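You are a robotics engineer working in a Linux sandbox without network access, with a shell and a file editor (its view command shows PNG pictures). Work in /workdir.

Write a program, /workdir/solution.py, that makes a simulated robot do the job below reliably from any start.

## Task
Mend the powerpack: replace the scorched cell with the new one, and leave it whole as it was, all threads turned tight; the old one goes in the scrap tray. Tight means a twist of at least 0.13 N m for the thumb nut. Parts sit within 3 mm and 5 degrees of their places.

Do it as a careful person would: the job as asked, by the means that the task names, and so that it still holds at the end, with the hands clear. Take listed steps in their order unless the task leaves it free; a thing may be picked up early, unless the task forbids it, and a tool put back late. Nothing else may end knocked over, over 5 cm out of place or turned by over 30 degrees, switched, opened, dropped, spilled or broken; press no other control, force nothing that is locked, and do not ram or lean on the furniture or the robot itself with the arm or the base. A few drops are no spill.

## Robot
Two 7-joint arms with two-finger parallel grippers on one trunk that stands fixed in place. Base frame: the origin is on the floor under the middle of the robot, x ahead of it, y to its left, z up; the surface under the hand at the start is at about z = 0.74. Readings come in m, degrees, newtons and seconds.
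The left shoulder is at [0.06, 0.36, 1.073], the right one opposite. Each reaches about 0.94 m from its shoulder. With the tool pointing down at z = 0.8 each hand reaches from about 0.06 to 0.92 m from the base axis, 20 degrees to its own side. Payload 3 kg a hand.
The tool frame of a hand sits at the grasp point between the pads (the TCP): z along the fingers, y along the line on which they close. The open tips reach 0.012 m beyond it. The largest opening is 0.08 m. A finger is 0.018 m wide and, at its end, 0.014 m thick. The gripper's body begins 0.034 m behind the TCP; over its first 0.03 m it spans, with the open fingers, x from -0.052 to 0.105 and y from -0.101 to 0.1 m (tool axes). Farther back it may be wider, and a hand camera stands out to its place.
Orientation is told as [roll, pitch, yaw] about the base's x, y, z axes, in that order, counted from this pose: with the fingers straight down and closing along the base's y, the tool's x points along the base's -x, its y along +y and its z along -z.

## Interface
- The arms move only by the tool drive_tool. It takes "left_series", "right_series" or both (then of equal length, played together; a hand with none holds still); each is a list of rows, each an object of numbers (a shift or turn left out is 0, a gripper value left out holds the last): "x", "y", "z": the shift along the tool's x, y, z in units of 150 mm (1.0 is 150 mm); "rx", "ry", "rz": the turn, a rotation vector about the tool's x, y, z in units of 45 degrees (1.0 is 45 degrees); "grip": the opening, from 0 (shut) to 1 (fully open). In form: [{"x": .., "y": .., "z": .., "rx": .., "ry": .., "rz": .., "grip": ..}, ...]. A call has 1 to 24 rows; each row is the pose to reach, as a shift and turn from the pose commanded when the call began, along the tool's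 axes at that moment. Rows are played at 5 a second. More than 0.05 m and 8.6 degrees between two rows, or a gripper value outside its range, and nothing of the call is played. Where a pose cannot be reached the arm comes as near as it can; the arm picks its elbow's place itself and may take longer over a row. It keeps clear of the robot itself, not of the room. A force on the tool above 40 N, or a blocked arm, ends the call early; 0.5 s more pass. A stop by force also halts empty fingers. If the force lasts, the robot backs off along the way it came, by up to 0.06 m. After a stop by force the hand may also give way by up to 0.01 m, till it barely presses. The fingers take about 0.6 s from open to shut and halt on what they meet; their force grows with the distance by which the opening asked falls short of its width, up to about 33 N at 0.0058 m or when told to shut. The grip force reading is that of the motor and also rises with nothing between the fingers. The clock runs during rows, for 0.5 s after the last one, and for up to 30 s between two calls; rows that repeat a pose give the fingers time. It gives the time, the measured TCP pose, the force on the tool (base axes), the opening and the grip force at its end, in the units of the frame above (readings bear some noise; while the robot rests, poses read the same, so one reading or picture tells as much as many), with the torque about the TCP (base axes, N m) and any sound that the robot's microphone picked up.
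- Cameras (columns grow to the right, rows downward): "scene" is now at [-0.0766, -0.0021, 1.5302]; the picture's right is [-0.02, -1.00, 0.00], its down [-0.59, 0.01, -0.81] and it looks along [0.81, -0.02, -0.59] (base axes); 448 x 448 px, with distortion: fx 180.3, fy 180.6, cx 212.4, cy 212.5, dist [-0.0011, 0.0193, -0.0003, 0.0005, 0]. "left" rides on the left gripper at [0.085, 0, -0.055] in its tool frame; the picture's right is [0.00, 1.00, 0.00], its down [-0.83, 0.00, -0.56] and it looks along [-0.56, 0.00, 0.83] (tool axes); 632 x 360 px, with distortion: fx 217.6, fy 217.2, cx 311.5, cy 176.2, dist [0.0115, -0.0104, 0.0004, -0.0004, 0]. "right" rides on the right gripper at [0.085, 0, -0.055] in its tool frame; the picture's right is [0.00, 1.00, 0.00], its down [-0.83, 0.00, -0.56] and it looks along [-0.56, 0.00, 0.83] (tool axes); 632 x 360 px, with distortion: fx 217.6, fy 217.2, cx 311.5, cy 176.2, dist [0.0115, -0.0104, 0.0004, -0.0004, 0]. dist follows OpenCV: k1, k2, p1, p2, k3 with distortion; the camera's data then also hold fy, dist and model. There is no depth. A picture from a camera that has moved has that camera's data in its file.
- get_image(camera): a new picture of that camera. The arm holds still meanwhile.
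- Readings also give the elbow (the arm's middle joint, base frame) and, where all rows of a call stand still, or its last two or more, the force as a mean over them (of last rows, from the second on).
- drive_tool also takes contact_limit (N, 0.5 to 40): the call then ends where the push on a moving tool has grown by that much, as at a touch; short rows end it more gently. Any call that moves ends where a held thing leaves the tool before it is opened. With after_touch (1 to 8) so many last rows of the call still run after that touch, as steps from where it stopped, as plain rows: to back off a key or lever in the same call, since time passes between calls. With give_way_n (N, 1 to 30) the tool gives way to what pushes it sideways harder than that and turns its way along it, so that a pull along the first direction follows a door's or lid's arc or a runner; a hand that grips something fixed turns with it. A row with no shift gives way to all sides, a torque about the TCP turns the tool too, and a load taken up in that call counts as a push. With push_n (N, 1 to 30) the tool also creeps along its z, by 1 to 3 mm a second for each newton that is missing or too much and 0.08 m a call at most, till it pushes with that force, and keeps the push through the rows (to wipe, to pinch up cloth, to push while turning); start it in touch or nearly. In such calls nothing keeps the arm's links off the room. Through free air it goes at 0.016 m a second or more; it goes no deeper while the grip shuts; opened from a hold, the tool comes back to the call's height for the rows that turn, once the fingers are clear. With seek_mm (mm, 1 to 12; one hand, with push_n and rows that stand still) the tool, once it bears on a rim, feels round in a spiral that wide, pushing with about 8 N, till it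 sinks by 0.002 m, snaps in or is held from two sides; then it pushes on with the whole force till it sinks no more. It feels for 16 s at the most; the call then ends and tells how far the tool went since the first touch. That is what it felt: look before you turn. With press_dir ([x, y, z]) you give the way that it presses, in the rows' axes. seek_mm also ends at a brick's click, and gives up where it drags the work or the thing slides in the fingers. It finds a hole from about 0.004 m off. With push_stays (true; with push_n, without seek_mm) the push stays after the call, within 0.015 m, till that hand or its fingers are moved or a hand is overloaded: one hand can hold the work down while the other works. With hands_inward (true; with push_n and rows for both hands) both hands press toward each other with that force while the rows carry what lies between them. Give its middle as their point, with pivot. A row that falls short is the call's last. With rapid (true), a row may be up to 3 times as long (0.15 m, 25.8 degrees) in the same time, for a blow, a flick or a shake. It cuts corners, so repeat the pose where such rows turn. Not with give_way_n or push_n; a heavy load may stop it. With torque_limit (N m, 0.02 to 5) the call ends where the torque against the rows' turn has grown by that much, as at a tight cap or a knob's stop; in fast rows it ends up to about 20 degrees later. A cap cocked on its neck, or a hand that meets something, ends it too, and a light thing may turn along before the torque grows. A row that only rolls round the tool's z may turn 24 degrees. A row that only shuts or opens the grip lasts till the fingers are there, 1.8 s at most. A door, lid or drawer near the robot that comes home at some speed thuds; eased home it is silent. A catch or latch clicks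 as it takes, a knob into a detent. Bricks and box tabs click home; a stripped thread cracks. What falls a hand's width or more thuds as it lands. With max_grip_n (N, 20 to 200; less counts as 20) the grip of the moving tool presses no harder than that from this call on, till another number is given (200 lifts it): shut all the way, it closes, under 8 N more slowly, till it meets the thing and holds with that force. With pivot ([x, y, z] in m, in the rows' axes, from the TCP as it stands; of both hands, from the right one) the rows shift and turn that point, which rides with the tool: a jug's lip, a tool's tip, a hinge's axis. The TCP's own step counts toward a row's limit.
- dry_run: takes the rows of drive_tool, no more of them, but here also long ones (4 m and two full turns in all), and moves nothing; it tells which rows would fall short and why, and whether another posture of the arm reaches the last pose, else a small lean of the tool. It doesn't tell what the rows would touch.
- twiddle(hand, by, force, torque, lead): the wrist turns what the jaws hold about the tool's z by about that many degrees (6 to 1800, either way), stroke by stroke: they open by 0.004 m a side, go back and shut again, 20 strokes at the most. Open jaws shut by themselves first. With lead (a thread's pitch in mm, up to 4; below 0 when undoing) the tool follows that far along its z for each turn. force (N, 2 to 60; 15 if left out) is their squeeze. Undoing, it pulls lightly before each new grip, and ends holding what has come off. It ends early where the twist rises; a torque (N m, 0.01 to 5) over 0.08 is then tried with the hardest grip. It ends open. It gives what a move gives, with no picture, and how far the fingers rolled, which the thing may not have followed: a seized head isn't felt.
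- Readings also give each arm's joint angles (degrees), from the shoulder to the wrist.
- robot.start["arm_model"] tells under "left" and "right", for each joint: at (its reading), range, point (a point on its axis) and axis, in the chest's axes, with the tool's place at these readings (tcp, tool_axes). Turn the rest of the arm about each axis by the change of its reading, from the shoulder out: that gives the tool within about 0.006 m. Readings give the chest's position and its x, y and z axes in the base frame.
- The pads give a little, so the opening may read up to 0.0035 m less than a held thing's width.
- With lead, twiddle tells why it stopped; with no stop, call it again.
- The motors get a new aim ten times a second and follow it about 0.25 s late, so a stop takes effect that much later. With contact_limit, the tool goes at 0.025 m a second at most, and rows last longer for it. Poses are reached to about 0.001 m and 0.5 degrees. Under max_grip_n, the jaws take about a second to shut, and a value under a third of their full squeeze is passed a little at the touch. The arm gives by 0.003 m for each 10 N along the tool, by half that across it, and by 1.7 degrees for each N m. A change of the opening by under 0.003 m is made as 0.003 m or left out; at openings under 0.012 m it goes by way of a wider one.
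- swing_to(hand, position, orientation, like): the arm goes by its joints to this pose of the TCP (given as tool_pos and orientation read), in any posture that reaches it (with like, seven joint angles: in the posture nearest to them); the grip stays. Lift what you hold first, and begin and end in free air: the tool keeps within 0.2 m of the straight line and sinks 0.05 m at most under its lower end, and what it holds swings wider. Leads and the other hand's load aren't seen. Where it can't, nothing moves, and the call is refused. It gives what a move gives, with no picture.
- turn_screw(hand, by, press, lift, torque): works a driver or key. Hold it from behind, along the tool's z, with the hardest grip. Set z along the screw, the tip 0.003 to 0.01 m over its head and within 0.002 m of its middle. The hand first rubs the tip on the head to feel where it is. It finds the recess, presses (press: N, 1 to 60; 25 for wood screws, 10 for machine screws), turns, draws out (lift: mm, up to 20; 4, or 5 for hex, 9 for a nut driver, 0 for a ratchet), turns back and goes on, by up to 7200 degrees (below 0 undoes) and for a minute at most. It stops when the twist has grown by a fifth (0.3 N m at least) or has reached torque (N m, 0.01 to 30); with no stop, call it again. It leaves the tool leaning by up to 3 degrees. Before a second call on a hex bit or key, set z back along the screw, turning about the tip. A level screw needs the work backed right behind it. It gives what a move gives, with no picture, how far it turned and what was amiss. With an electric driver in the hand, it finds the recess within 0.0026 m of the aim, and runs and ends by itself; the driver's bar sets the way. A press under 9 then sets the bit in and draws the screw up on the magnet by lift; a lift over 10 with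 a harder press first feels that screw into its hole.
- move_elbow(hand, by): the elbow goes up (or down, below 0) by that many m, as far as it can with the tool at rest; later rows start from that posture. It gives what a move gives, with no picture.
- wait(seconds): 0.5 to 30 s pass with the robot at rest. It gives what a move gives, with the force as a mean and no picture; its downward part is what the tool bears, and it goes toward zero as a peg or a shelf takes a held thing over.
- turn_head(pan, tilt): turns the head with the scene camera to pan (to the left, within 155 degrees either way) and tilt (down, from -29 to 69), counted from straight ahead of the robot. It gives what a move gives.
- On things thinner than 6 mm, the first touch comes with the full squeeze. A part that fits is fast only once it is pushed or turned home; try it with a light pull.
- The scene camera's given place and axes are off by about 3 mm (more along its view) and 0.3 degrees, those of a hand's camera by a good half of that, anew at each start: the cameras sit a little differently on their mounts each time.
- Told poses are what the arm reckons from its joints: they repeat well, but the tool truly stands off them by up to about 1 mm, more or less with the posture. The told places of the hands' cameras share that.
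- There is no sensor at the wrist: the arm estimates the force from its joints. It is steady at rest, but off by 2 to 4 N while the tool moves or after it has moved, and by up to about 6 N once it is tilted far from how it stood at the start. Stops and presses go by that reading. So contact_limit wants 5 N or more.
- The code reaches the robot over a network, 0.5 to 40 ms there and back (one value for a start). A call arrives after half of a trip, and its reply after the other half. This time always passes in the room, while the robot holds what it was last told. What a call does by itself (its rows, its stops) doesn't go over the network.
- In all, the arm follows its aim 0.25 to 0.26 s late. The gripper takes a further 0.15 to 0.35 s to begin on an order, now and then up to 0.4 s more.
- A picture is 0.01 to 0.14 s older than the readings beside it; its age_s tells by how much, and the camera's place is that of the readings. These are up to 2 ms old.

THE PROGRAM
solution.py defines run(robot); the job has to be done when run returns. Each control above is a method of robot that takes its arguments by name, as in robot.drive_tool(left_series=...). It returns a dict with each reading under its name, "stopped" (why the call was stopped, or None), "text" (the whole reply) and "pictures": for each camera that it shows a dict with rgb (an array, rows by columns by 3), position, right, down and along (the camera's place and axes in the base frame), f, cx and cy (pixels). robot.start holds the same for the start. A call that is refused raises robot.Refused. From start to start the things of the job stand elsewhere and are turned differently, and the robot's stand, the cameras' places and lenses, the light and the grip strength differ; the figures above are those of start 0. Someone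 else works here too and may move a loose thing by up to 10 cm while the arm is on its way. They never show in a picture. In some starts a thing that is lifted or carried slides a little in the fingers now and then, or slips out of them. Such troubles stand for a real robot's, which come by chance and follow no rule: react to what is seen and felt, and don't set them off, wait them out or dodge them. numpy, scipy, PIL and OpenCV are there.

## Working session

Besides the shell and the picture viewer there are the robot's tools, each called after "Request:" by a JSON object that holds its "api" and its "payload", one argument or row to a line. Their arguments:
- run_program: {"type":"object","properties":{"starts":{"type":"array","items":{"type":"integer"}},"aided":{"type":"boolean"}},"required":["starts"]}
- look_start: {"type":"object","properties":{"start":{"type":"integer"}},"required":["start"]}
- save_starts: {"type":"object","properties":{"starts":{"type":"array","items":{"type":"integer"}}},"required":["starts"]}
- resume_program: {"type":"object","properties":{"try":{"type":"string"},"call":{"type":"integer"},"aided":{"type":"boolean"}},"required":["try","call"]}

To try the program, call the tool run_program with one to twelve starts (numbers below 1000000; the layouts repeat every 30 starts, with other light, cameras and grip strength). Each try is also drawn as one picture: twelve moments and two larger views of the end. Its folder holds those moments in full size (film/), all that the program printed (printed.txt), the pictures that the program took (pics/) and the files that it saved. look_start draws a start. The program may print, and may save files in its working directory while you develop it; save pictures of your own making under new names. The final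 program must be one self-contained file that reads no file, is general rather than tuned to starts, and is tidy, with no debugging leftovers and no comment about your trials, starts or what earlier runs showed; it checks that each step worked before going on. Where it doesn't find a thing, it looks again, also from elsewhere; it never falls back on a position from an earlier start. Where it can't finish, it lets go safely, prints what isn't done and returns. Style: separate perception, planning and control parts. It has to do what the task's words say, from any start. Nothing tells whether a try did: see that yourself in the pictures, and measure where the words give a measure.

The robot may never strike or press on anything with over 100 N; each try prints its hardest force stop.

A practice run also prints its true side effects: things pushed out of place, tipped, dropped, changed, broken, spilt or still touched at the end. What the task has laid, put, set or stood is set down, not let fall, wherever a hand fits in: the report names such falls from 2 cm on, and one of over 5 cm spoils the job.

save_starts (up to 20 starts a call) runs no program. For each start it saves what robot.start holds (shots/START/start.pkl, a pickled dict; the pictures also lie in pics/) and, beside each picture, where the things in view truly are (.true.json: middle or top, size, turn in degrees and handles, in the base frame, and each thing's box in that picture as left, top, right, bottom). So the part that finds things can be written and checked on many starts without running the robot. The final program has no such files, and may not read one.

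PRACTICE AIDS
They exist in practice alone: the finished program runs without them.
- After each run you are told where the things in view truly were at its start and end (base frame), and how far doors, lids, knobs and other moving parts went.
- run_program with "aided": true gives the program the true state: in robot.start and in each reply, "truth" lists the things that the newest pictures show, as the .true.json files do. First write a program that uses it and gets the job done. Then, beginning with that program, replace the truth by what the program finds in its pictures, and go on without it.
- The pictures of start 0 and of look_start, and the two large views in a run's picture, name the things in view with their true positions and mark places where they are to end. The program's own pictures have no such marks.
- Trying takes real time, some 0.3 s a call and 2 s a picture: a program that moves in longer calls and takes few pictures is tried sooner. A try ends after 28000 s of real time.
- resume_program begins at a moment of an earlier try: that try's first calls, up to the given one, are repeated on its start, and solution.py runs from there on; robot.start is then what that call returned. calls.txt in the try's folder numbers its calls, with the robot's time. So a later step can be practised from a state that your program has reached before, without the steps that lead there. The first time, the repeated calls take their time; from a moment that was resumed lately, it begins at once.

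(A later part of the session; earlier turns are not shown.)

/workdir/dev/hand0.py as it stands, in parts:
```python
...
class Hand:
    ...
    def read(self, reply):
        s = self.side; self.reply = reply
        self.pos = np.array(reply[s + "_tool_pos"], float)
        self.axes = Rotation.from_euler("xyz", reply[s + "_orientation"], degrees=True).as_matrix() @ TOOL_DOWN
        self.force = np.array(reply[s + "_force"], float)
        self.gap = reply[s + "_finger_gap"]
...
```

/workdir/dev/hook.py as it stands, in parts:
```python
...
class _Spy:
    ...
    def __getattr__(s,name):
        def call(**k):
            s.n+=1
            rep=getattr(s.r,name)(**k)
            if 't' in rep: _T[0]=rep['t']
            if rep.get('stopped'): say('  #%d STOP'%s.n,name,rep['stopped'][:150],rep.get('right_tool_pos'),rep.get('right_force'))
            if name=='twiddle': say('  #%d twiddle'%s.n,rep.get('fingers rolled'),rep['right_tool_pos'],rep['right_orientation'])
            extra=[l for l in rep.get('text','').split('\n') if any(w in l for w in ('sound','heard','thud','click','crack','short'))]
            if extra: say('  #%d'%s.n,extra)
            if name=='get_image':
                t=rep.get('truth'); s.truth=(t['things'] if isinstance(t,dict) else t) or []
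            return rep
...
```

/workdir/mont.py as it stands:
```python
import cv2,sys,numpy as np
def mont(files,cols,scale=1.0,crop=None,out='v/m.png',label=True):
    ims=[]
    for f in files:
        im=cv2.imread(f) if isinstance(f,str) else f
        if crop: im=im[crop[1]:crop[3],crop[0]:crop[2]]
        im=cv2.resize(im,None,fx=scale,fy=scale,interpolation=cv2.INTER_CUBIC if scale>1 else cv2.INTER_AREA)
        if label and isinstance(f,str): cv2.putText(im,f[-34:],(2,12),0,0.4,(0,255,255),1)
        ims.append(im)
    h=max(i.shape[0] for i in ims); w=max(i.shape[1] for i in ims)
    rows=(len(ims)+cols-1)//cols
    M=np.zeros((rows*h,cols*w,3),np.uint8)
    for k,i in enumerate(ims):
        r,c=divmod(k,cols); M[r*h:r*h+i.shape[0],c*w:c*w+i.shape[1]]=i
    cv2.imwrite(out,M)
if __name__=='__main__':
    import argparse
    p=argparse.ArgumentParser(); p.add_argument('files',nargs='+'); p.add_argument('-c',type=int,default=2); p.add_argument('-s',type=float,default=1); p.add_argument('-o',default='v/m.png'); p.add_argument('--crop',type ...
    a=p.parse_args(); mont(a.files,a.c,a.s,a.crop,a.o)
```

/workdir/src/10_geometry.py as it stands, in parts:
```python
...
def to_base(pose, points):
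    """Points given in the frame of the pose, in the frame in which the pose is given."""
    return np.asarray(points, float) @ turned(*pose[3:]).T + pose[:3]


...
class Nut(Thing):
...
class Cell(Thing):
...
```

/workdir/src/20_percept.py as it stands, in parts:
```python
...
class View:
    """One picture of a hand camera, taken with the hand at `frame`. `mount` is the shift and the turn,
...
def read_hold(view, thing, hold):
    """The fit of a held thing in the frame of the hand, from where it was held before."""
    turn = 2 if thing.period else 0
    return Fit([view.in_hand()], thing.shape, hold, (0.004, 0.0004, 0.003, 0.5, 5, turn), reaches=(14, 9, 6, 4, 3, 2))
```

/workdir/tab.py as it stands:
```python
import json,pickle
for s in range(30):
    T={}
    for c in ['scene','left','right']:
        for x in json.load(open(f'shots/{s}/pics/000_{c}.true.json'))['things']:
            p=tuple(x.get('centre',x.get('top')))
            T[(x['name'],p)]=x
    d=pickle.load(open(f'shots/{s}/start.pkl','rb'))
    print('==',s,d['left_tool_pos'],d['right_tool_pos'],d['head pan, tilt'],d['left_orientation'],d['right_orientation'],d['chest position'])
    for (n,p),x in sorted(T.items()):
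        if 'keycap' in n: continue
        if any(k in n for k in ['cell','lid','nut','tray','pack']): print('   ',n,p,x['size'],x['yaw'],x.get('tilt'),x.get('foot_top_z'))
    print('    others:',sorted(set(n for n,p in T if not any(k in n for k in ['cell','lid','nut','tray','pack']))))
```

```bash
cd /workdir; for s in 3 5 8 12; do echo == $s; grep -v -E "STOP|twiddle" runs/022_start$s/trace.txt | tail -n +3 | sed "s/'force': 30, //; s/'lead': 0.8, //; s/the twist at the wrist rose to the torque asked for/TORQUE/; s/fingers rolled/r/" | cut -c1-200; done
```

```text
== 3
  46.0   #32 lower left 0.0 [513.3 -7.0 843.5 | 0.0 -0.1 89.9]
 110.9     {'by': -1080, 'lead': -0.8} ['r: -890.0', 'strokes: 6']
 110.9     tw [512.8 -9.3 845.8 | 0.5 0.0 260.0] 0.0323 ([0.513, 0.053, 0.79], -90.0, 0) ([0.513, -0.01, 0.838], 79.0, 0)
 184.7     {'by': -1080, 'lead': -0.8} ['r: -900.0', 'strokes: 6']
 184.7     tw [513.3 -10.8 848.5 | 0.7 0.6 260.5] 0.0323 ([0.513, 0.052, 0.79], -90.0, 0) ([0.514, -0.011, 0.84], -103.0, 0)
 229.1     {'by': -1080, 'lead': -0.8} ['r: -540.0', 'strokes: 4', 'stopped: it has come off its thread and is still held']
 229.1     tw [511.8 -12.0 854.4 | 0.3 0.6 260.5] 0.0201 ([0.513, 0.051, 0.79], -90.0, 0) ([0.513, -0.012, 0.846], 74.0, 2)
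 230.4   #39 take 0.0201 [-4.7 0.0 -19.4 | 0.0 0.5 0.0]
 231.8     lifted [512.3 -11.7 866.9 | 0.3 0.6 260.5] 0.0201 ([0.513, 0.051, 0.79], -90.0, 0) ([0.513, -0.012, 0.858], 74.0, 2)
 236.5   #44 lower left 3.0 [513.2 -12.1 849.5 | 0.2 0.6 260.5]
 236.5     seated [513.2 -12.1 849.5 | 0.2 0.6 260.5] 0.0197 ([0.513, 0.051, 0.79], -90.0, 0) ([0.514, -0.012, 0.841], 73.0, 0)
 308.7     {'by': 1440, 'torque': 0.12} ['r: 1090.0', 'strokes: 7']
 308.7     tw [505.7 -15.2 847.4 | -0.1 0.7 259.8] 0.032 ([0.51, 0.047, 0.79], -93.0, 0) ([0.506, -0.015, 0.839], 65.0, 0)
 370.7     {'by': 1440, 'torque': 0.12} ['r: 900.0', 'strokes: 6']
 370.7     tw [501.8 -18.9 845.9 | -0.3 0.6 259.2] 0.032 ([0.507, 0.044, 0.79], -95.0, 0) ([0.502, -0.019, 0.837], -115.0, 0)
 408.4     {'by': 1440, 'torque': 0.12} ['r: 209.0', 'strokes: 4', 'stopped: TORQUE']
 408.4     tw [501.2 -18.9 845.0 | 0.1 -0.3 45.3] 0.032 ([0.507, 0.043, 0.79], -95.0, 0) ([0.501, -0.019, 0.836], 31.0, 0)
 414.6     {'by': 20, 'torque': 0.16} ['r: 20.0', 'strokes: 1']
 414.6     tw [501.2 -19.0 845.0 | 0.1 -0.3 25.2] 0.032 ([0.507, 0.043, 0.79], -95.0, 0) ([0.501, -0.019, 0.836], 11.0, 0)
 427.4     {'by': 20, 'torque': 0.16} ['r: 2.0', 'strokes: 2', 'stopped: TORQUE']
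 427.4     tw [501.2 -19.0 845.0 | 0.1 -0.3 8.3] 0.032 ([0.507, 0.043, 0.79], -95.0, 0) ([0.501, -0.02, 0.836], -6.0, 0)
 440.6     {'by': 20, 'torque': 0.19} ['r: 2.0', 'strokes: 2', 'stopped: TORQUE']
 440.6     tw [501.3 -19.2 845.1 | 0.1 -0.3 -12.8] 0.032 ([0.507, 0.043, 0.79], -95.0, 0) ([0.501, -0.02, 0.836], -27.0, 0)
 452.9     {'by': 20, 'torque': 0.19} ['r: 2.0', 'strokes: 2', 'stopped: TORQUE']
 452.9     tw [501.0 -19.2 845.1 | 0.1 -0.4 -20.3] 0.032 ([0.506, 0.043, 0.79], -95.0, 0) ([0.501, -0.019, 0.836], -35.0, 0)
 465.3     {'by': 20, 'torque': 0.21} ['r: 2.0', 'strokes: 2', 'stopped: TORQUE']
 465.3     tw [500.7 -19.3 845.1 | 0.1 -0.3 -30.7] 0.032 ([0.506, 0.043, 0.79], -96.0, 0) ([0.5, -0.019, 0.836], -44.0, 0)
 477.8     {'by': 20, 'torque': 0.23} ['r: 1.0', 'strokes: 2', 'stopped: TORQUE']
 477.8     tw [499.9 -19.5 845.4 | 0.1 -0.3 -41.8] 0.032 ([0.506, 0.043, 0.79], -96.0, 0) ([0.5, -0.019, 0.836], -52.0, 0)
 483.9     {'by': 20, 'torque': 0.25} ['r: 20.0', 'strokes: 1']
 483.9     tw [499.4 -20.3 845.6 | 0.1 -0.3 -61.6] 0.032 ([0.506, 0.043, 0.79], -96.0, 0) ([0.499, -0.019, 0.836], -53.0, 0)
 483.9 #68 let_go
 490.4 end
== 5
  42.9   #30 lower left 0.2 [563.7 -8.6 843.7 | -0.2 0.0 90.0]
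 108.2     {'by': -1080, 'lead': -0.8} ['r: -890.0', 'strokes: 6']
 108.2     tw [563.5 -10.9 845.5 | 0.2 0.2 259.9] 0.0321 ([0.563, 0.053, 0.79], -89.0, 0) ([0.563, -0.01, 0.838], 82.0, 0)
 180.2     {'by': -1080, 'lead': -0.8} ['r: -900.0', 'strokes: 6']
 180.2     tw [564.1 -12.0 847.4 | -0.6 0.3 260.0] 0.0321 ([0.563, 0.051, 0.79], -89.0, 0) ([0.564, -0.012, 0.84], -97.0, 0)
 223.4     {'by': -1080, 'lead': -0.8} ['r: -540.0', 'strokes: 4', 'stopped: it has come off its thread and is still held']
 223.4     tw [563.6 -12.3 853.5 | 0.0 0.2 259.8] 0.0201 ([0.563, 0.051, 0.79], -90.0, 0) ([0.563, -0.012, 0.847], 83.0, 1)
 224.2   #37 take 0.0201 [-3.9 0.0 -18.5 | 0.0 0.2 0.0]
 225.6     lifted [564.2 -12.2 865.9 | -0.1 0.2 259.8] 0.0201 ([0.563, 0.051, 0.79], -90.0, 0) ([0.564, -0.012, 0.859], 83.0, 1)
 228.9   #41 lower left 1.3 [563.4 -12.2 847.8 | 0.1 0.2 259.8]
 228.9     seated [563.4 -12.2 847.8 | 0.1 0.2 259.8] 0.0201 ([0.563, 0.051, 0.79], -90.0, 0) ([0.563, -0.012, 0.841], 83.0, 0)
 298.6     {'by': 1440, 'torque': 0.12} ['r: 1090.0', 'strokes: 7']
 298.6     tw [560.6 -13.7 846.7 | 0.0 0.0 259.6] 0.0319 ([0.561, 0.05, 0.79], -90.0, 0) ([0.56, -0.013, 0.839], 71.0, 0)
 358.3     {'by': 1440, 'torque': 0.12} ['r: 900.0', 'strokes: 6']
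 358.3     tw [558.5 -16.0 845.7 | 0.0 0.4 258.9] 0.0318 ([0.56, 0.047, 0.79], -91.0, 0) ([0.558, -0.016, 0.837], -111.0, 0)
 391.8     {'by': 1440, 'torque': 0.12} ['r: 184.0', 'strokes: 4', 'stopped: TORQUE']
 391.8     tw [558.5 -16.3 845.0 | 0.0 -0.2 40.6] 0.0318 ([0.561, 0.047, 0.79], -92.0, 0) ([0.558, -0.016, 0.836], 28.0, 0)
 404.6     {'by': 20, 'torque': 0.16} ['r: 2.0', 'strokes: 2', 'stopped: TORQUE']
 404.6     tw [558.5 -16.5 845.0 | 0.0 -0.1 16.8] 0.0317 ([0.561, 0.047, 0.79], -93.0, 0) ([0.558, -0.016, 0.836], 3.0, 0)
 416.7     {'by': 20, 'torque': 0.19} ['r: 1.0', 'strokes: 2', 'stopped: TORQUE']
 416.7     tw [558.4 -16.6 844.9 | 0.0 -0.1 1.1] 0.0317 ([0.561, 0.047, 0.79], -93.0, 0) ([0.558, -0.016, 0.836], -13.0, 0)
 428.3     {'by': 20, 'torque': 0.19} ['r: 1.0', 'strokes: 2', 'stopped: TORQUE']
 428.3     tw [558.2 -16.6 844.8 | 0.0 -0.1 -5.2] 0.0317 ([0.561, 0.047, 0.79], -93.0, 0) ([0.558, -0.016, 0.836], -20.0, 0)
 440.0     {'by': 20, 'torque': 0.21} ['r: 2.0', 'strokes: 2', 'stopped: TORQUE']
 440.0     tw [557.8 -16.4 844.9 | 0.0 -0.1 -12.9] 0.0317 ([0.561, 0.047, 0.79], -93.0, 0) ([0.558, -0.016, 0.836], -28.0, 0)
 452.8     {'by': 20, 'torque': 0.23} ['r: 2.0', 'strokes: 2', 'stopped: TORQUE']
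 452.8     tw [557.3 -16.9 844.6 | -0.1 -0.1 -35.7] 0.0318 ([0.569, 0.045, 0.79], -101.0, 0) ([0.557, -0.016, 0.836], -50.0, 0)
 458.6     {'by': 20, 'torque': 0.25} ['r: 20.0', 'strokes: 1']
 458.6     tw [556.8 -16.1 844.6 | -0.1 -0.2 -55.6] 0.0318 ([0.581, 0.043, 0.79], -113.0, 0) ([0.556, -0.015, 0.836], -68.0, 0)
 458.6 #63 let_go
 465.2 end
== 8
  44.7   #32 lower left -0.4 [563.5 -7.4 843.1 | -0.1 0.0 90.1]
 109.6     {'by': -1080, 'lead': -0.8} ['r: -890.0', 'strokes: 6']
 109.6     tw [563.9 -9.5 845.6 | 0.6 -0.4 260.4] 0.0321 ([0.563, 0.054, 0.79], -90.0, 0) ([0.564, -0.009, 0.838], 81.0, 0)
 183.6     {'by': -1080, 'lead': -0.8} ['r: -900.0', 'strokes: 6']
 183.6     tw [563.6 -10.5 848.5 | 0.8 -0.1 260.8] 0.0323 ([0.563, 0.052, 0.79], -90.0, 0) ([0.563, -0.011, 0.84], -99.0, 0)
 228.2     {'by': -1080, 'lead': -0.8} ['r: -540.0', 'strokes: 4', 'stopped: it has come off its thread and is still held']
 228.2     tw [563.0 -10.9 854.5 | 0.8 0.2 260.7] 0.0201 ([0.563, 0.052, 0.79], -90.0, 0) ([0.563, -0.011, 0.846], 80.0, 2)
 229.4   #39 take 0.0199 [-3.0 0.0 -19.4 | 0.0 0.1 0.0]
 230.8     lifted [563.1 -11.0 866.7 | 0.8 0.2 260.7] 0.0199 ([0.563, 0.052, 0.79], -90.0, 0) ([0.563, -0.01, 0.858], 80.0, 2)
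 235.5   #44 lower left 3.0 [564.4 -11.1 849.5 | 0.7 0.2 260.7]
 235.5     seated [564.4 -11.1 849.5 | 0.7 0.2 260.7] 0.0199 ([0.564, 0.052, 0.79], -89.0, 0) ([0.564, -0.011, 0.841], 80.0, 0)
 306.9     {'by': 1440, 'torque': 0.12} ['r: 1090.0', 'strokes: 7']
 306.9     tw [560.2 -11.4 847.2 | 0.1 0.6 259.5] 0.0317 ([0.561, 0.051, 0.79], -91.0, 0) ([0.56, -0.012, 0.839], 67.0, 0)
 368.8     {'by': 1440, 'torque': 0.12} ['r: 900.0', 'strokes: 6']
 368.8     tw [558.5 -14.3 846.1 | -0.2 0.8 258.8] 0.0317 ([0.56, 0.048, 0.79], -92.0, 0) ([0.558, -0.015, 0.837], -116.0, 0)
 404.8     {'by': 1440, 'torque': 0.12} ['r: 202.0', 'strokes: 4', 'stopped: TORQUE']
 404.8     tw [557.6 -15.0 846.2 | 0.3 -0.5 51.4] 0.0317 ([0.56, 0.048, 0.79], -92.0, 0) ([0.557, -0.015, 0.836], 36.0, 0)
 410.9     {'by': 20, 'torque': 0.16} ['r: 20.0', 'strokes: 1']
 410.9     tw [557.7 -15.1 846.2 | 0.3 -0.2 31.5] 0.0317 ([0.56, 0.048, 0.79], -92.0, 0) ([0.557, -0.015, 0.836], 17.0, 0)
 423.8     {'by': 20, 'torque': 0.16} ['r: 2.0', 'strokes: 2', 'stopped: TORQUE']
 423.8     tw [558.0 -15.3 846.2 | 0.3 -0.5 13.9] 0.0317 ([0.56, 0.048, 0.79], -92.0, 0) ([0.557, -0.015, 0.836], -1.0, 0)
 436.4     {'by': 20, 'torque': 0.19} ['r: 1.0', 'strokes: 2', 'stopped: TORQUE']
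 436.4     tw [558.4 -15.4 846.0 | 0.2 -0.6 -0.9] 0.0317 ([0.56, 0.048, 0.79], -92.0, 0) ([0.557, -0.015, 0.836], -15.0, 0)
 448.7     {'by': 20, 'torque': 0.19} ['r: 2.0', 'strokes: 2', 'stopped: TORQUE']
 448.7     tw [558.5 -15.5 846.1 | 0.0 -0.6 -8.8] 0.0317 ([0.56, 0.048, 0.79], -92.0, 0) ([0.557, -0.015, 0.836], -23.0, 0)
 461.0     {'by': 20, 'torque': 0.21} ['r: 2.0', 'strokes: 2', 'stopped: TORQUE']
 461.0     tw [558.4 -15.8 846.1 | 0.0 -0.6 -18.4] 0.0317 ([0.56, 0.048, 0.79], -92.0, 0) ([0.557, -0.015, 0.836], -32.0, 0)
 475.3     {'by': 20, 'torque': 0.23} ['r: 20.0', 'strokes: 2']
 475.3     tw [557.9 -15.4 846.1 | 0.2 -0.8 -43.5] 0.0321 ([0.561, 0.049, 0.79], -95.0, 0) ([0.556, -0.014, 0.836], -43.0, 0)
 481.4     {'by': 20, 'torque': 0.25} ['r: 20.0', 'strokes: 1']
 481.4     tw [557.2 -16.9 846.2 | 0.3 -0.6 -63.4] 0.0317 ([0.561, 0.049, 0.79], -95.0, 0) ([0.556, -0.014, 0.836], -45.0, 0)
 481.4 #68 let_go
 487.8 end
== 12
  44.2   #32 lower left 0.5 [563.3 -107.3 844.0 | -0.1 -0.1 90.2]
 108.7     {'by': -1080, 'lead': -0.8} ['r: -880.0', 'strokes: 6']
 108.7     tw [563.5 -109.5 845.0 | 0.0 0.4 250.6] 0.0321 ([0.563, -0.046, 0.79], -90.0, 0) ([0.564, -0.109, 0.838], 72.0, 0)
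 182.2     {'by': -1080, 'lead': -0.8} ['r: -900.0', 'strokes: 6']
 182.2     tw [564.0 -110.6 847.1 | -0.7 -0.1 250.6] 0.0321 ([0.564, -0.047, 0.79], -90.0, 0) ([0.564, -0.11, 0.84], -107.0, 0)
 226.4     {'by': -1080, 'lead': -0.8} ['r: -540.0', 'strokes: 4', 'stopped: it has come off its thread and is still held']
 226.4     tw [563.7 -111.4 854.4 | -0.2 -0.1 251.0] 0.0201 ([0.564, -0.047, 0.79], -90.0, 0) ([0.564, -0.11, 0.847], 75.0, 1)
 227.6   #39 take 0.0199 [-3.2 0.0 -19.4 | 0.0 -0.0 0.0]
 228.9     lifted [563.8 -111.0 865.7 | -0.2 -0.1 251.0] 0.0199 ([0.564, -0.047, 0.79], -90.0, 0) ([0.564, -0.11, 0.858], 75.0, 1)
 232.0   #43 lower left 2.3 [563.7 -111.4 848.8 | -0.1 -0.1 251.0]
 232.0     seated [563.7 -111.4 848.8 | -0.1 -0.1 251.0] 0.0199 ([0.564, -0.047, 0.79], -91.0, 1) ([0.564, -0.11, 0.841], 75.0, 1)
 303.7     {'by': 1440, 'torque': 0.12} ['r: 1100.0', 'strokes: 7']
 303.7     tw [558.6 -112.1 847.7 | -0.2 -0.1 248.9] 0.0317 ([0.56, -0.049, 0.79], -92.0, 0) ([0.559, -0.112, 0.839], 55.0, 0)
 365.2     {'by': 1440, 'torque': 0.12} ['r: 900.0', 'strokes: 6']
 365.2     tw [554.8 -115.9 845.7 | -0.3 0.2 248.2] 0.0317 ([0.557, -0.052, 0.79], -93.0, 0) ([0.554, -0.115, 0.837], -125.0, 0)
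 402.5     {'by': 1440, 'torque': 0.12} ['r: 209.0', 'strokes: 4', 'stopped: TORQUE']
 402.5     tw [554.2 -115.5 844.1 | -0.2 0.2 39.7] 0.0317 ([0.557, -0.053, 0.79], -93.0, 0) ([0.554, -0.116, 0.836], 25.0, 0)
 408.6     {'by': 20, 'torque': 0.16} ['r: 20.0', 'strokes: 1']
 408.6     tw [554.3 -115.6 844.1 | -0.2 0.3 20.1] 0.0317 ([0.557, -0.053, 0.79], -93.0, 0) ([0.554, -0.116, 0.836], 6.0, 0)
 420.8     {'by': 20, 'torque': 0.16} ['r: 2.0', 'strokes: 2', 'stopped: TORQUE']
 420.8     tw [554.2 -115.7 844.0 | -0.2 0.3 13.9] 0.0317 ([0.557, -0.053, 0.79], -93.0, 0) ([0.554, -0.116, 0.836], -1.0, 0)
 433.7     {'by': 20, 'torque': 0.19} ['r: 2.0', 'strokes: 2', 'stopped: TORQUE']
 433.7     tw [554.5 -115.8 844.0 | -0.1 0.2 -5.3] 0.0317 ([0.557, -0.053, 0.79], -93.0, 0) ([0.554, -0.116, 0.836], -20.0, 0)
 445.8     {'by': 20, 'torque': 0.19} ['r: 2.0', 'strokes: 2', 'stopped: TORQUE']
 445.8     tw [554.2 -115.8 844.0 | -0.1 0.2 -9.0] 0.0317 ([0.557, -0.053, 0.79], -93.0, 0) ([0.553, -0.116, 0.836], -24.0, 0)
 458.1     {'by': 20, 'torque': 0.21} ['r: 2.0', 'strokes: 2', 'stopped: TORQUE']
 458.1     tw [554.2 -116.0 844.0 | 0.0 0.2 -19.7] 0.0317 ([0.556, -0.053, 0.79], -93.0, 0) ([0.553, -0.116, 0.836], -34.0, 0)
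 470.9     {'by': 20, 'torque': 0.23} ['r: 2.0', 'strokes: 2', 'stopped: TORQUE']
 470.9     tw [554.1 -116.5 844.0 | 0.0 0.2 -37.5] 0.0317 ([0.562, -0.053, 0.79], -99.0, 0) ([0.552, -0.115, 0.836], -51.0, 0)
 476.9     {'by': 20, 'torque': 0.25} ['r: 20.0', 'strokes: 1']
 476.9     tw [552.8 -116.5 843.8 | 0.0 0.2 -57.2] 0.0317 ([0.567, -0.053, 0.79], -104.0, 0) ([0.551, -0.114, 0.836], -68.0, 0)
 476.9 #67 let_go
 482.7 end
```

```bash
cd /workdir && cat > dev/tools.py <<'EOF'
import json,glob,os,sys
import numpy as np, cv2
np.set_printoptions(suppress=True,linewidth=200,precision=2)
src=''.join(open(f).read() for f in sorted(glob.glob('/workdir/src/*.py')))
exec(compile(src,'src','exec'),globals())
def F(p): return 'None' if p is None else '[%.1f %.1f %.1f | %.1f %.1f %.1f]'%(p[0]*1e3,p[1]*1e3,p[2]*1e3,*p[3:])
def entries(run):
    """log entries with their picture files"""
    run=run if '/' in run else '/workdir/runs/'+run
    log=json.load(open(run+'/log.json'))
    fs={s:[f for f in sorted(glob.glob(run+'/pics/*_%s.png'%s),key=lambda f:int(os.path.basename(f).split('_')[0])) if not os.path.basename(f).startswith('000_')] for s in ('left','right')}
    for s in fs:
        L=[l for l in log if l['side']==s]
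        if len(L)==len(fs[s]):
            for l,f in zip(L,fs[s]): l['file']=f
        else:
            P=[(f,np.array(json.load(open(f[:-4]+'.json'))['position'])) for f in fs[s]]; k=0
            for l in L:
                eye=to_base(np.array(l['pose']),View.EYE)
                while k<len(P) and np.linalg.norm(P[k][1]-eye)>0.006: k+=1
                if k<len(P): l['file']=P[k][0]; k+=1
    last={s:[l for l in log if l['side']==s][-1]['mount'] for s in fs if any(l['side']==s for l in log)}
    for l in log: l['final']=last[l['side']]
    return [l for l in log if 'file' in l]
def view(l,final=True):
    f=l['file']; d=json.load(open(f[:-4]+'.json')); d['rgb']=cv2.imread(f)[:,:,::-1].copy()
    v=View(d,np.array(l['pose']),np.array(l['final' if final else 'mount']),l['gap']); v.rgb=d['rgb']; v.log=l; return v
def true(l,name,near=None):
    c=[x for x in l['truth'] or [] if x['name']==name and 'centre' in x]
    if near is not None: c.sort(key=lambda x:np.hypot(x['centre'][0]-near[0],x['centre'][1]-near[1]))
    return c[0] if c else None
def draw(e,s=3,pad=25,crop=True):
    im=cv2.resize(e.view.rgb[:,:,::-1],None,fx=s,fy=s,interpolation=cv2.INTER_CUBIC)
    q=lambda p:tuple(np.int32(np.round(((p+0.5)*s-0.5)*16)).tolist())
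    for p,n,o,st in zip(e.pixels,e.normal,e.offset,e.strength):
        cv2.circle(im,q(p),16,(0,255,0) if st>0.3 and abs(o)<1.2 else (0,0,255),-1,cv2.LINE_AA,4)
        if st>0.3: cv2.line(im,q(p),q(p+n*o*4),(0,255,255),1,cv2.LINE_AA,4)
    if crop and len(e.pixels):
        l,t=np.maximum(0,(e.pixels.min(0)-pad)*s).astype(int); r,b=((e.pixels.max(0)+pad)*s).astype(int); im=im[t:b,l:r]
    return im
sys.path.insert(0,'/workdir')
from mont import mont
EOF
cat > dev/u1.py <<'EOF'
from tools import *
ims=[]
for run in ('020_start1','020_start3','021_start1','021_start3'):
    for l in entries(run):
        if l['by'][0]=='check_hold' and l['held']!='lid':
            v=view(l); th={'thumb nut':Nut('n'),'new cell':Cell('c'),'scorched cell':Cell('c',True)}[l['held']]
            f=read_hold(v,th,np.array(l['hold'])); print(run,l['n'],l['held'],F(np.array(l['hold'])),F(f.pose),f.support)
            ims.append(draw(f.edges[0],5,22))
mont(ims,5,out='/workdir/v/a.png')
EOF
cd dev && python3 u1.py
```

```text
020_start1 82 thumb nut [0.1 0.0 -13.9 | 0.0 0.1 0.0] [-1.2 -0.2 -13.0 | 0.1 -5.0 0.0] 0.844161910382477
020_start1 146 thumb nut [-0.4 0.0 -14.1 | 0.0 -0.3 0.0] [0.8 -0.1 -12.4 | 0.0 -4.0 0.0] 0.8478690450255936
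020_start1 196 scorched cell [-0.4 0.0 -63.0 | 0.0 -0.0 0.0] [1.0 -0.3 -61.7 | 0.0 -1.7 0.0] 0.6877714428618849
020_start1 227 new cell [0.8 0.0 -63.2 | 0.0 0.1 0.0] [3.6 0.2 -65.7 | 0.1 1.5 0.0] 0.8746386338890005
020_start3 93 thumb nut [-0.0 0.0 -14.0 | 0.0 -0.1 0.0] [-0.3 0.1 -13.8 | -0.0 -4.9 0.0] 0.8281592368274122
020_start3 158 thumb nut [-0.0 0.0 -13.1 | 0.0 0.1 0.0] [0.1 0.0 -12.1 | -0.0 -4.3 0.0] 0.8426438638487378
021_start1 106 thumb nut [0.3 0.0 -13.8 | 0.0 0.0 0.0] [-3.1 -0.0 -14.4 | 0.0 -4.3 0.0] 0.8406191357486957
021_start3 110 thumb nut [-0.6 0.0 -13.6 | 0.0 -0.1 0.0] [2.9 -0.1 -12.6 | 0.0 11.5 0.0] 0.6179837976529176
```

View /workdir/v/a.png

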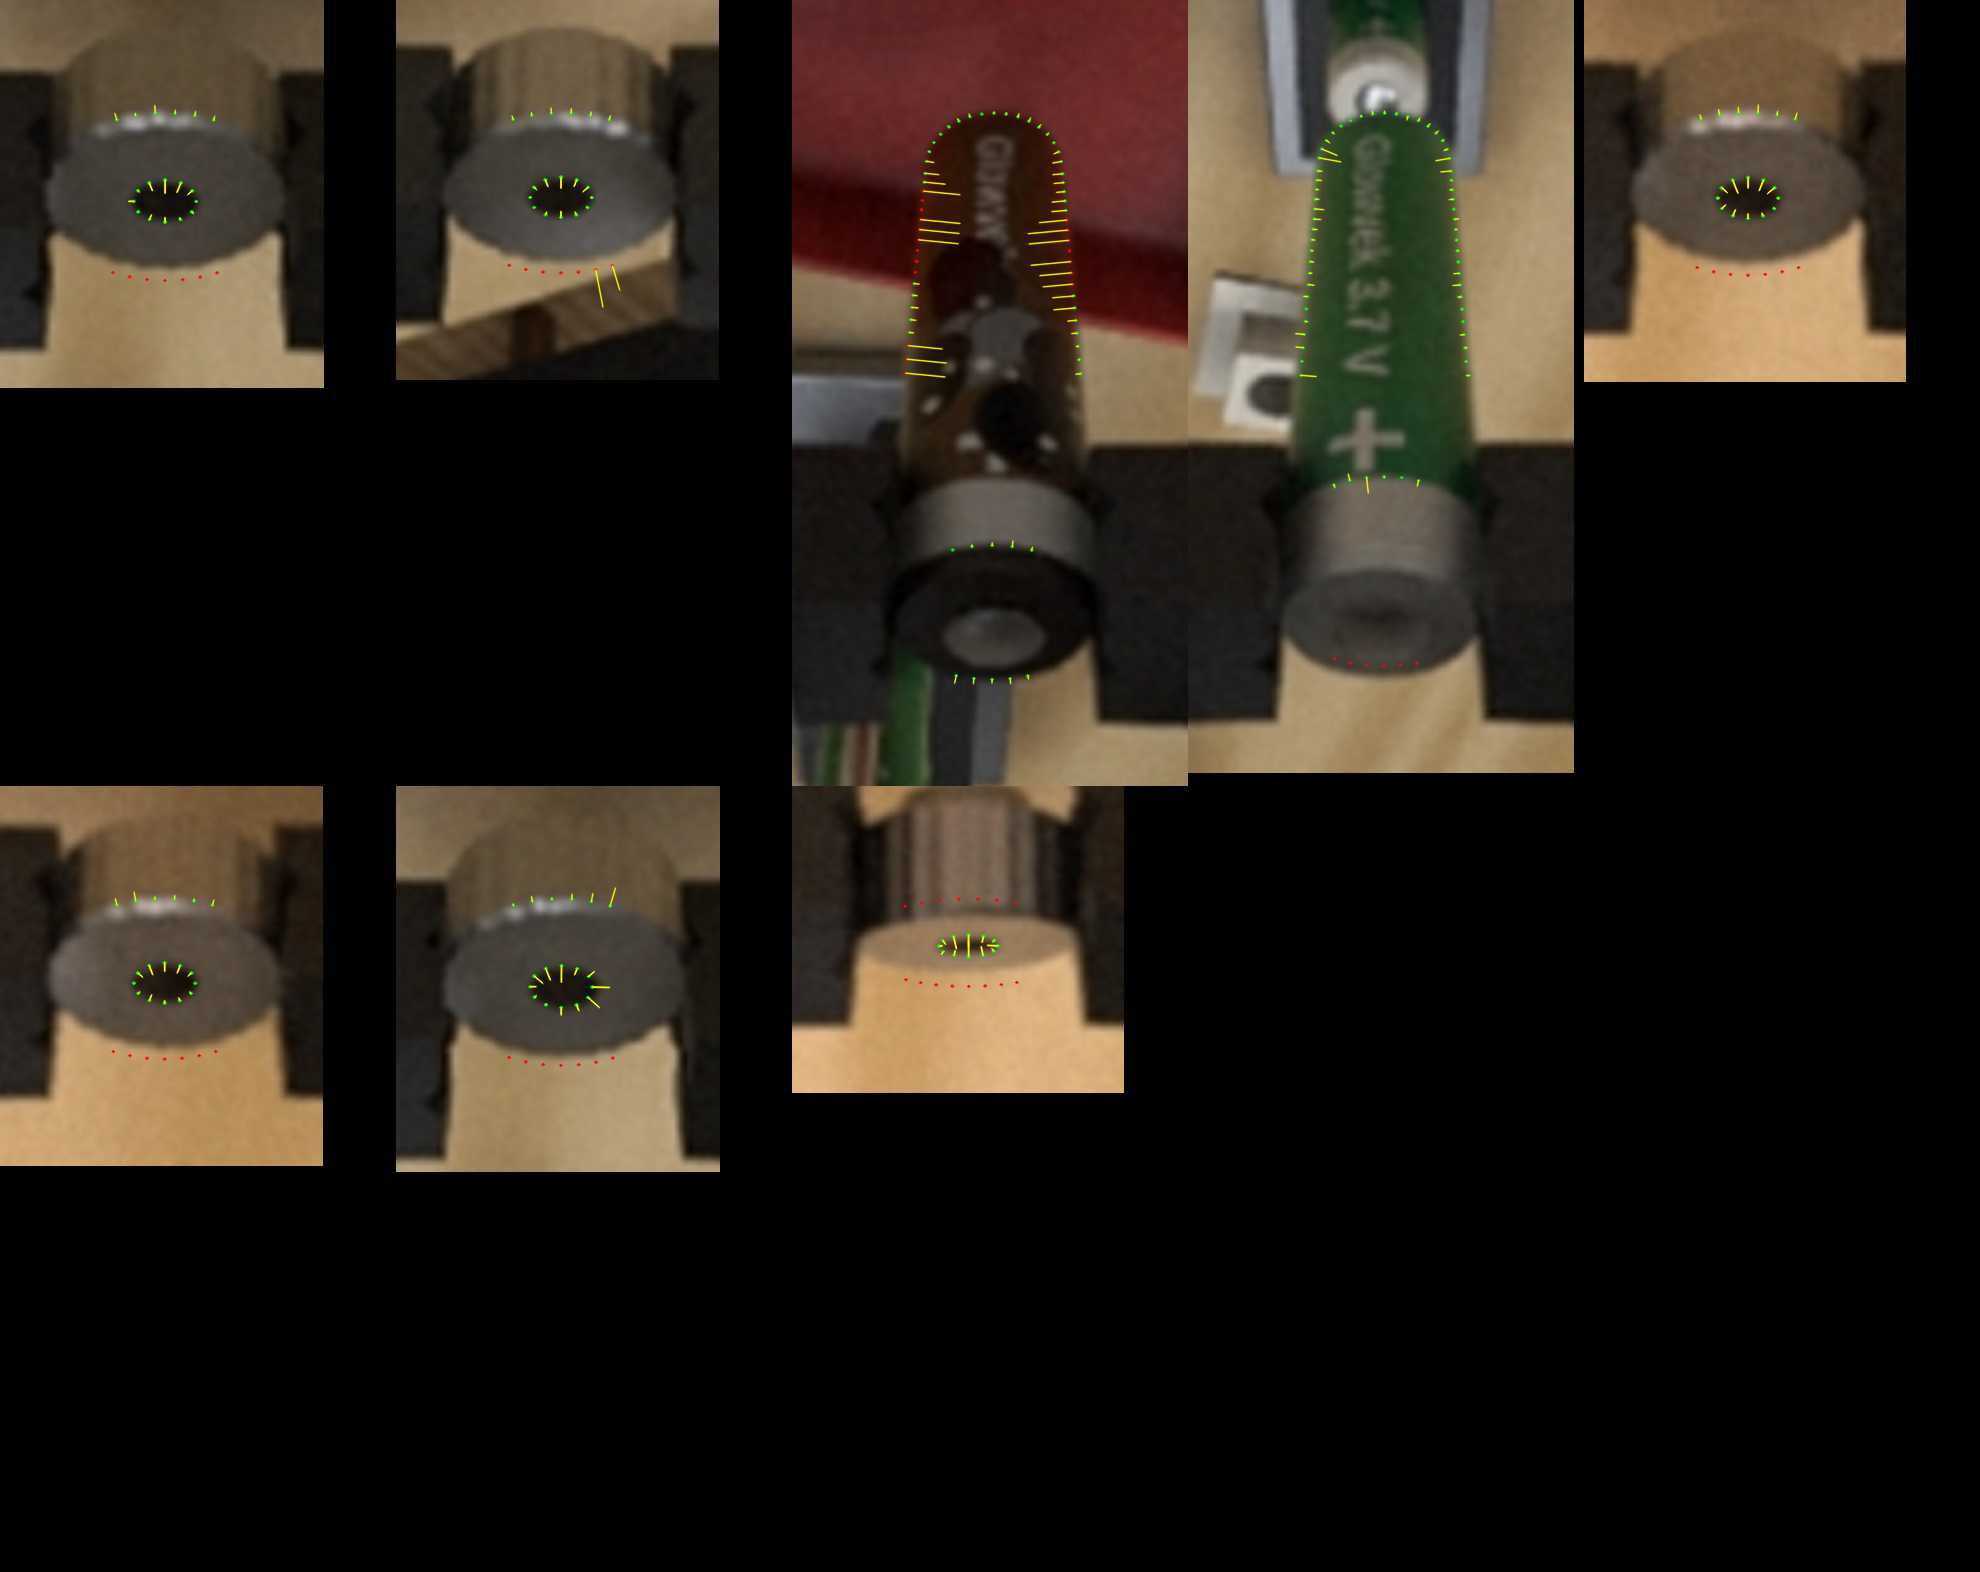

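```bash
cd /workdir && python3 -c "
import pickle,numpy as np
for k in (1,2,7):
  s=pickle.load(open('shots/%d/start.pkl'%k,'rb'))
  for side in ('left','right'):
    m=s['arm_model'][side]; p=s[side+'_tool_pos']
    print(side,m['at'],m['range'][6],m['axis'][0],m['axis'][6],p,s[side+'_orientation'],np.degrees(np.arctan2(p[1]-(0.36 if side=='left' else -0.36),p[0]-0.06)).round(1))
"; python3 tab.py 2>/dev/null | head -34 | cut -c1-200
```

```text
left [14.92, -5.86, 5.75, 123.15, 0.62, 62.72, 20.48] [-209.0, 119.0] [0.0, 0.0, -1.0] [0.0005, -0.0008, 1.0] [0.543, 0.1765, 1.0858] [0.0, 0.0, 0.1] -20.8
right [5.9, -15.11, 5.37, 140.5, 1.7, 54.57, 10.05] [-209.0, 119.0] [0.0, 0.0, 1.0] [-0.0003, -0.0003, -1.0] [0.4976, -0.2715, 1.037] [0.0, 0.0, 0.1] 11.4
left [11.62, 17.22, 5.28, 103.82, -1.82, 59.03, 17.66] [-209.0, 119.0] [0.0, 0.0, -1.0] [-0.0002, 0.0001, 1.0] [0.666, 0.1815, 1.0169] [0.0, 0.0, 0.1] -16.4
right [5.77, 3.19, -0.56, 112.49, 0.03, 64.31, 5.2] [-209.0, 119.0] [0.0, 0.0, 1.0] [0.0002, -0.0001, -1.0] [0.6274, -0.3082, 1.0848] [0.0, 0.0, 0.0] 5.2
left [11.02, -9.11, 5.51, 135.73, 1.08, 53.37, 15.79] [-209.0, 119.0] [0.0, 0.0, -1.0] [0.0005, -0.0002, 1.0] [0.517, 0.2235, 1.0281] [0.0, 0.0, 0.0] -16.6
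right [10.35, 7.92, 4.81, 117.98, -0.84, 54.06, 15.6] [-209.0, 119.0] [0.0, 0.0, 1.0] [0.0013, 0.0001, -1.0] [0.6132, -0.2115, 1.0095] [0.0, -0.1, 0.0] 15.0
== 0 [0.6819, 0.136, 1.0042] [0.6131, -0.334, 1.0522] [-1.4, 36.0] [0.0, 0.0, 0.0] [0.0, 0.0, 0.0] [-0.0001, 0.0, 1.0732]
    cell frame (0.613, -0.095, 0.81) [0.146, 0.034, 0.009] -90.0 0 [0.806, 0.815]
    cell stand (0.613, 0.055, 0.751) [0.05, 0.05, 0.022] -90.0 0 [0.74, 0.762]
    contact lid (0.613, -0.095, 0.822) [0.156, 0.044, 0.015] -90.0 0 [0.815, 0.83]
    new cell (0.534, -0.098, 0.773) [0.018, 0.018, 0.066] 146.0 0 [0.74, 0.806]
    scrap tray (0.528, 0.032, 0.744) [0.068, 0.092] 3.0 None None
    thumb nut (0.613, -0.158, 0.836) [0.021, 0.021, 0.013] -90.0 0 [0.83, 0.843]
    thumb nut (0.613, -0.032, 0.836) [0.021, 0.021, 0.013] -90.0 0 [0.83, 0.843]
    others: ['black knob', 'grey keycap', 'lens fluid bottle', 'orange keycap', 'swab tube', 'teal keycap']
== 1 [0.543, 0.1765, 1.0858] [0.4976, -0.2715, 1.037] [-7.2, 59.7] [0.0, 0.0, 0.1] [0.0, 0.0, 0.1] [-0.0, 0.0001, 1.0729]
    battery cell (0.563, -0.079, 0.781) [0.018, 0.018, 0.066] -90.0 0 [0.748, 0.814]
    battery cell (0.563, -0.034, 0.781) [0.018, 0.018, 0.066] -90.0 0 [0.748, 0.814]
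    battery cell (0.563, -0.011, 0.781) [0.018, 0.018, 0.066] -90.0 0 [0.748, 0.814]
    cell frame (0.563, -0.045, 0.81) [0.146, 0.034, 0.009] -90.0 0 [0.806, 0.815]
    contact lid (0.563, -0.045, 0.822) [0.156, 0.044, 0.015] -90.0 0 [0.815, 0.83]
    new cell (0.443, 0.103, 0.773) [0.018, 0.018, 0.066] 100.0 0 [0.74, 0.806]
    scorched cell (0.563, -0.056, 0.781) [0.018, 0.018, 0.066] -90.0 0 [0.748, 0.814]
    scrap tray (0.585, -0.195, 0.744) [0.068, 0.092] -90.0 None None
    thumb nut (0.563, -0.108, 0.836) [0.021, 0.021, 0.013] -90.0 0 [0.83, 0.843]
    thumb nut (0.563, 0.018, 0.836) [0.021, 0.021, 0.013] -90.0 0 [0.83, 0.843]
    others: ['air blower', 'cleaning caddy', 'lens fluid bottle', 'putty pot', 'red lens brush', 'swab tube']
== 2 [0.666, 0.1815, 1.0169] [0.6274, -0.3082, 1.0848] [-9.2, 54.4] [0.0, 0.0, 0.1] [0.0, 0.0, 0.0] [0.0, -0.0002, 1.073]
    cell frame (0.613, -0.045, 0.81) [0.146, 0.034, 0.009] -90.0 0 [0.806, 0.815]
    cell stand (0.613, 0.105, 0.751) [0.05, 0.05, 0.022] -90.0 0 [0.74, 0.762]
    contact lid (0.613, -0.045, 0.822) [0.156, 0.044, 0.015] -90.0 0 [0.815, 0.83]
    new cell (0.729, 0.021, 0.773) [0.018, 0.018, 0.066] 128.0 0 [0.74, 0.806]
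    scrap tray (0.635, -0.195, 0.744) [0.068, 0.092] -90.0 None None
    thumb nut (0.613, -0.108, 0.836) [0.021, 0.021, 0.013] -90.0 0 [0.83, 0.843]
    thumb nut (0.613, 0.018, 0.836) [0.021, 0.021, 0.013] -90.0 0 [0.83, 0.843]
    others: ['black knob', 'grey keycap', 'lens fluid bottle', 'orange keycap', 'swab tube', 'teal keycap']
== 3 [0.5203, 0.397, 1.012] [0.5624, -0.1289, 0.9982] [4.2, 53.3] [0.0, 0.1, 0.0] [0.1, 0.0, 0.1] [0.0001, 0.0, 1.073]
    cell frame (0.513, 0.055, 0.81) [0.146, 0.034, 0.009] -90.0 0 [0.806, 0.815]
    contact lid (0.513, 0.055, 0.822) [0.156, 0.044, 0.015] -90.0 0 [0.815, 0.83]
    new cell (0.463, 0.266, 0.773) [0.018, 0.018, 0.066] 59.0 0 [0.74, 0.806]
```

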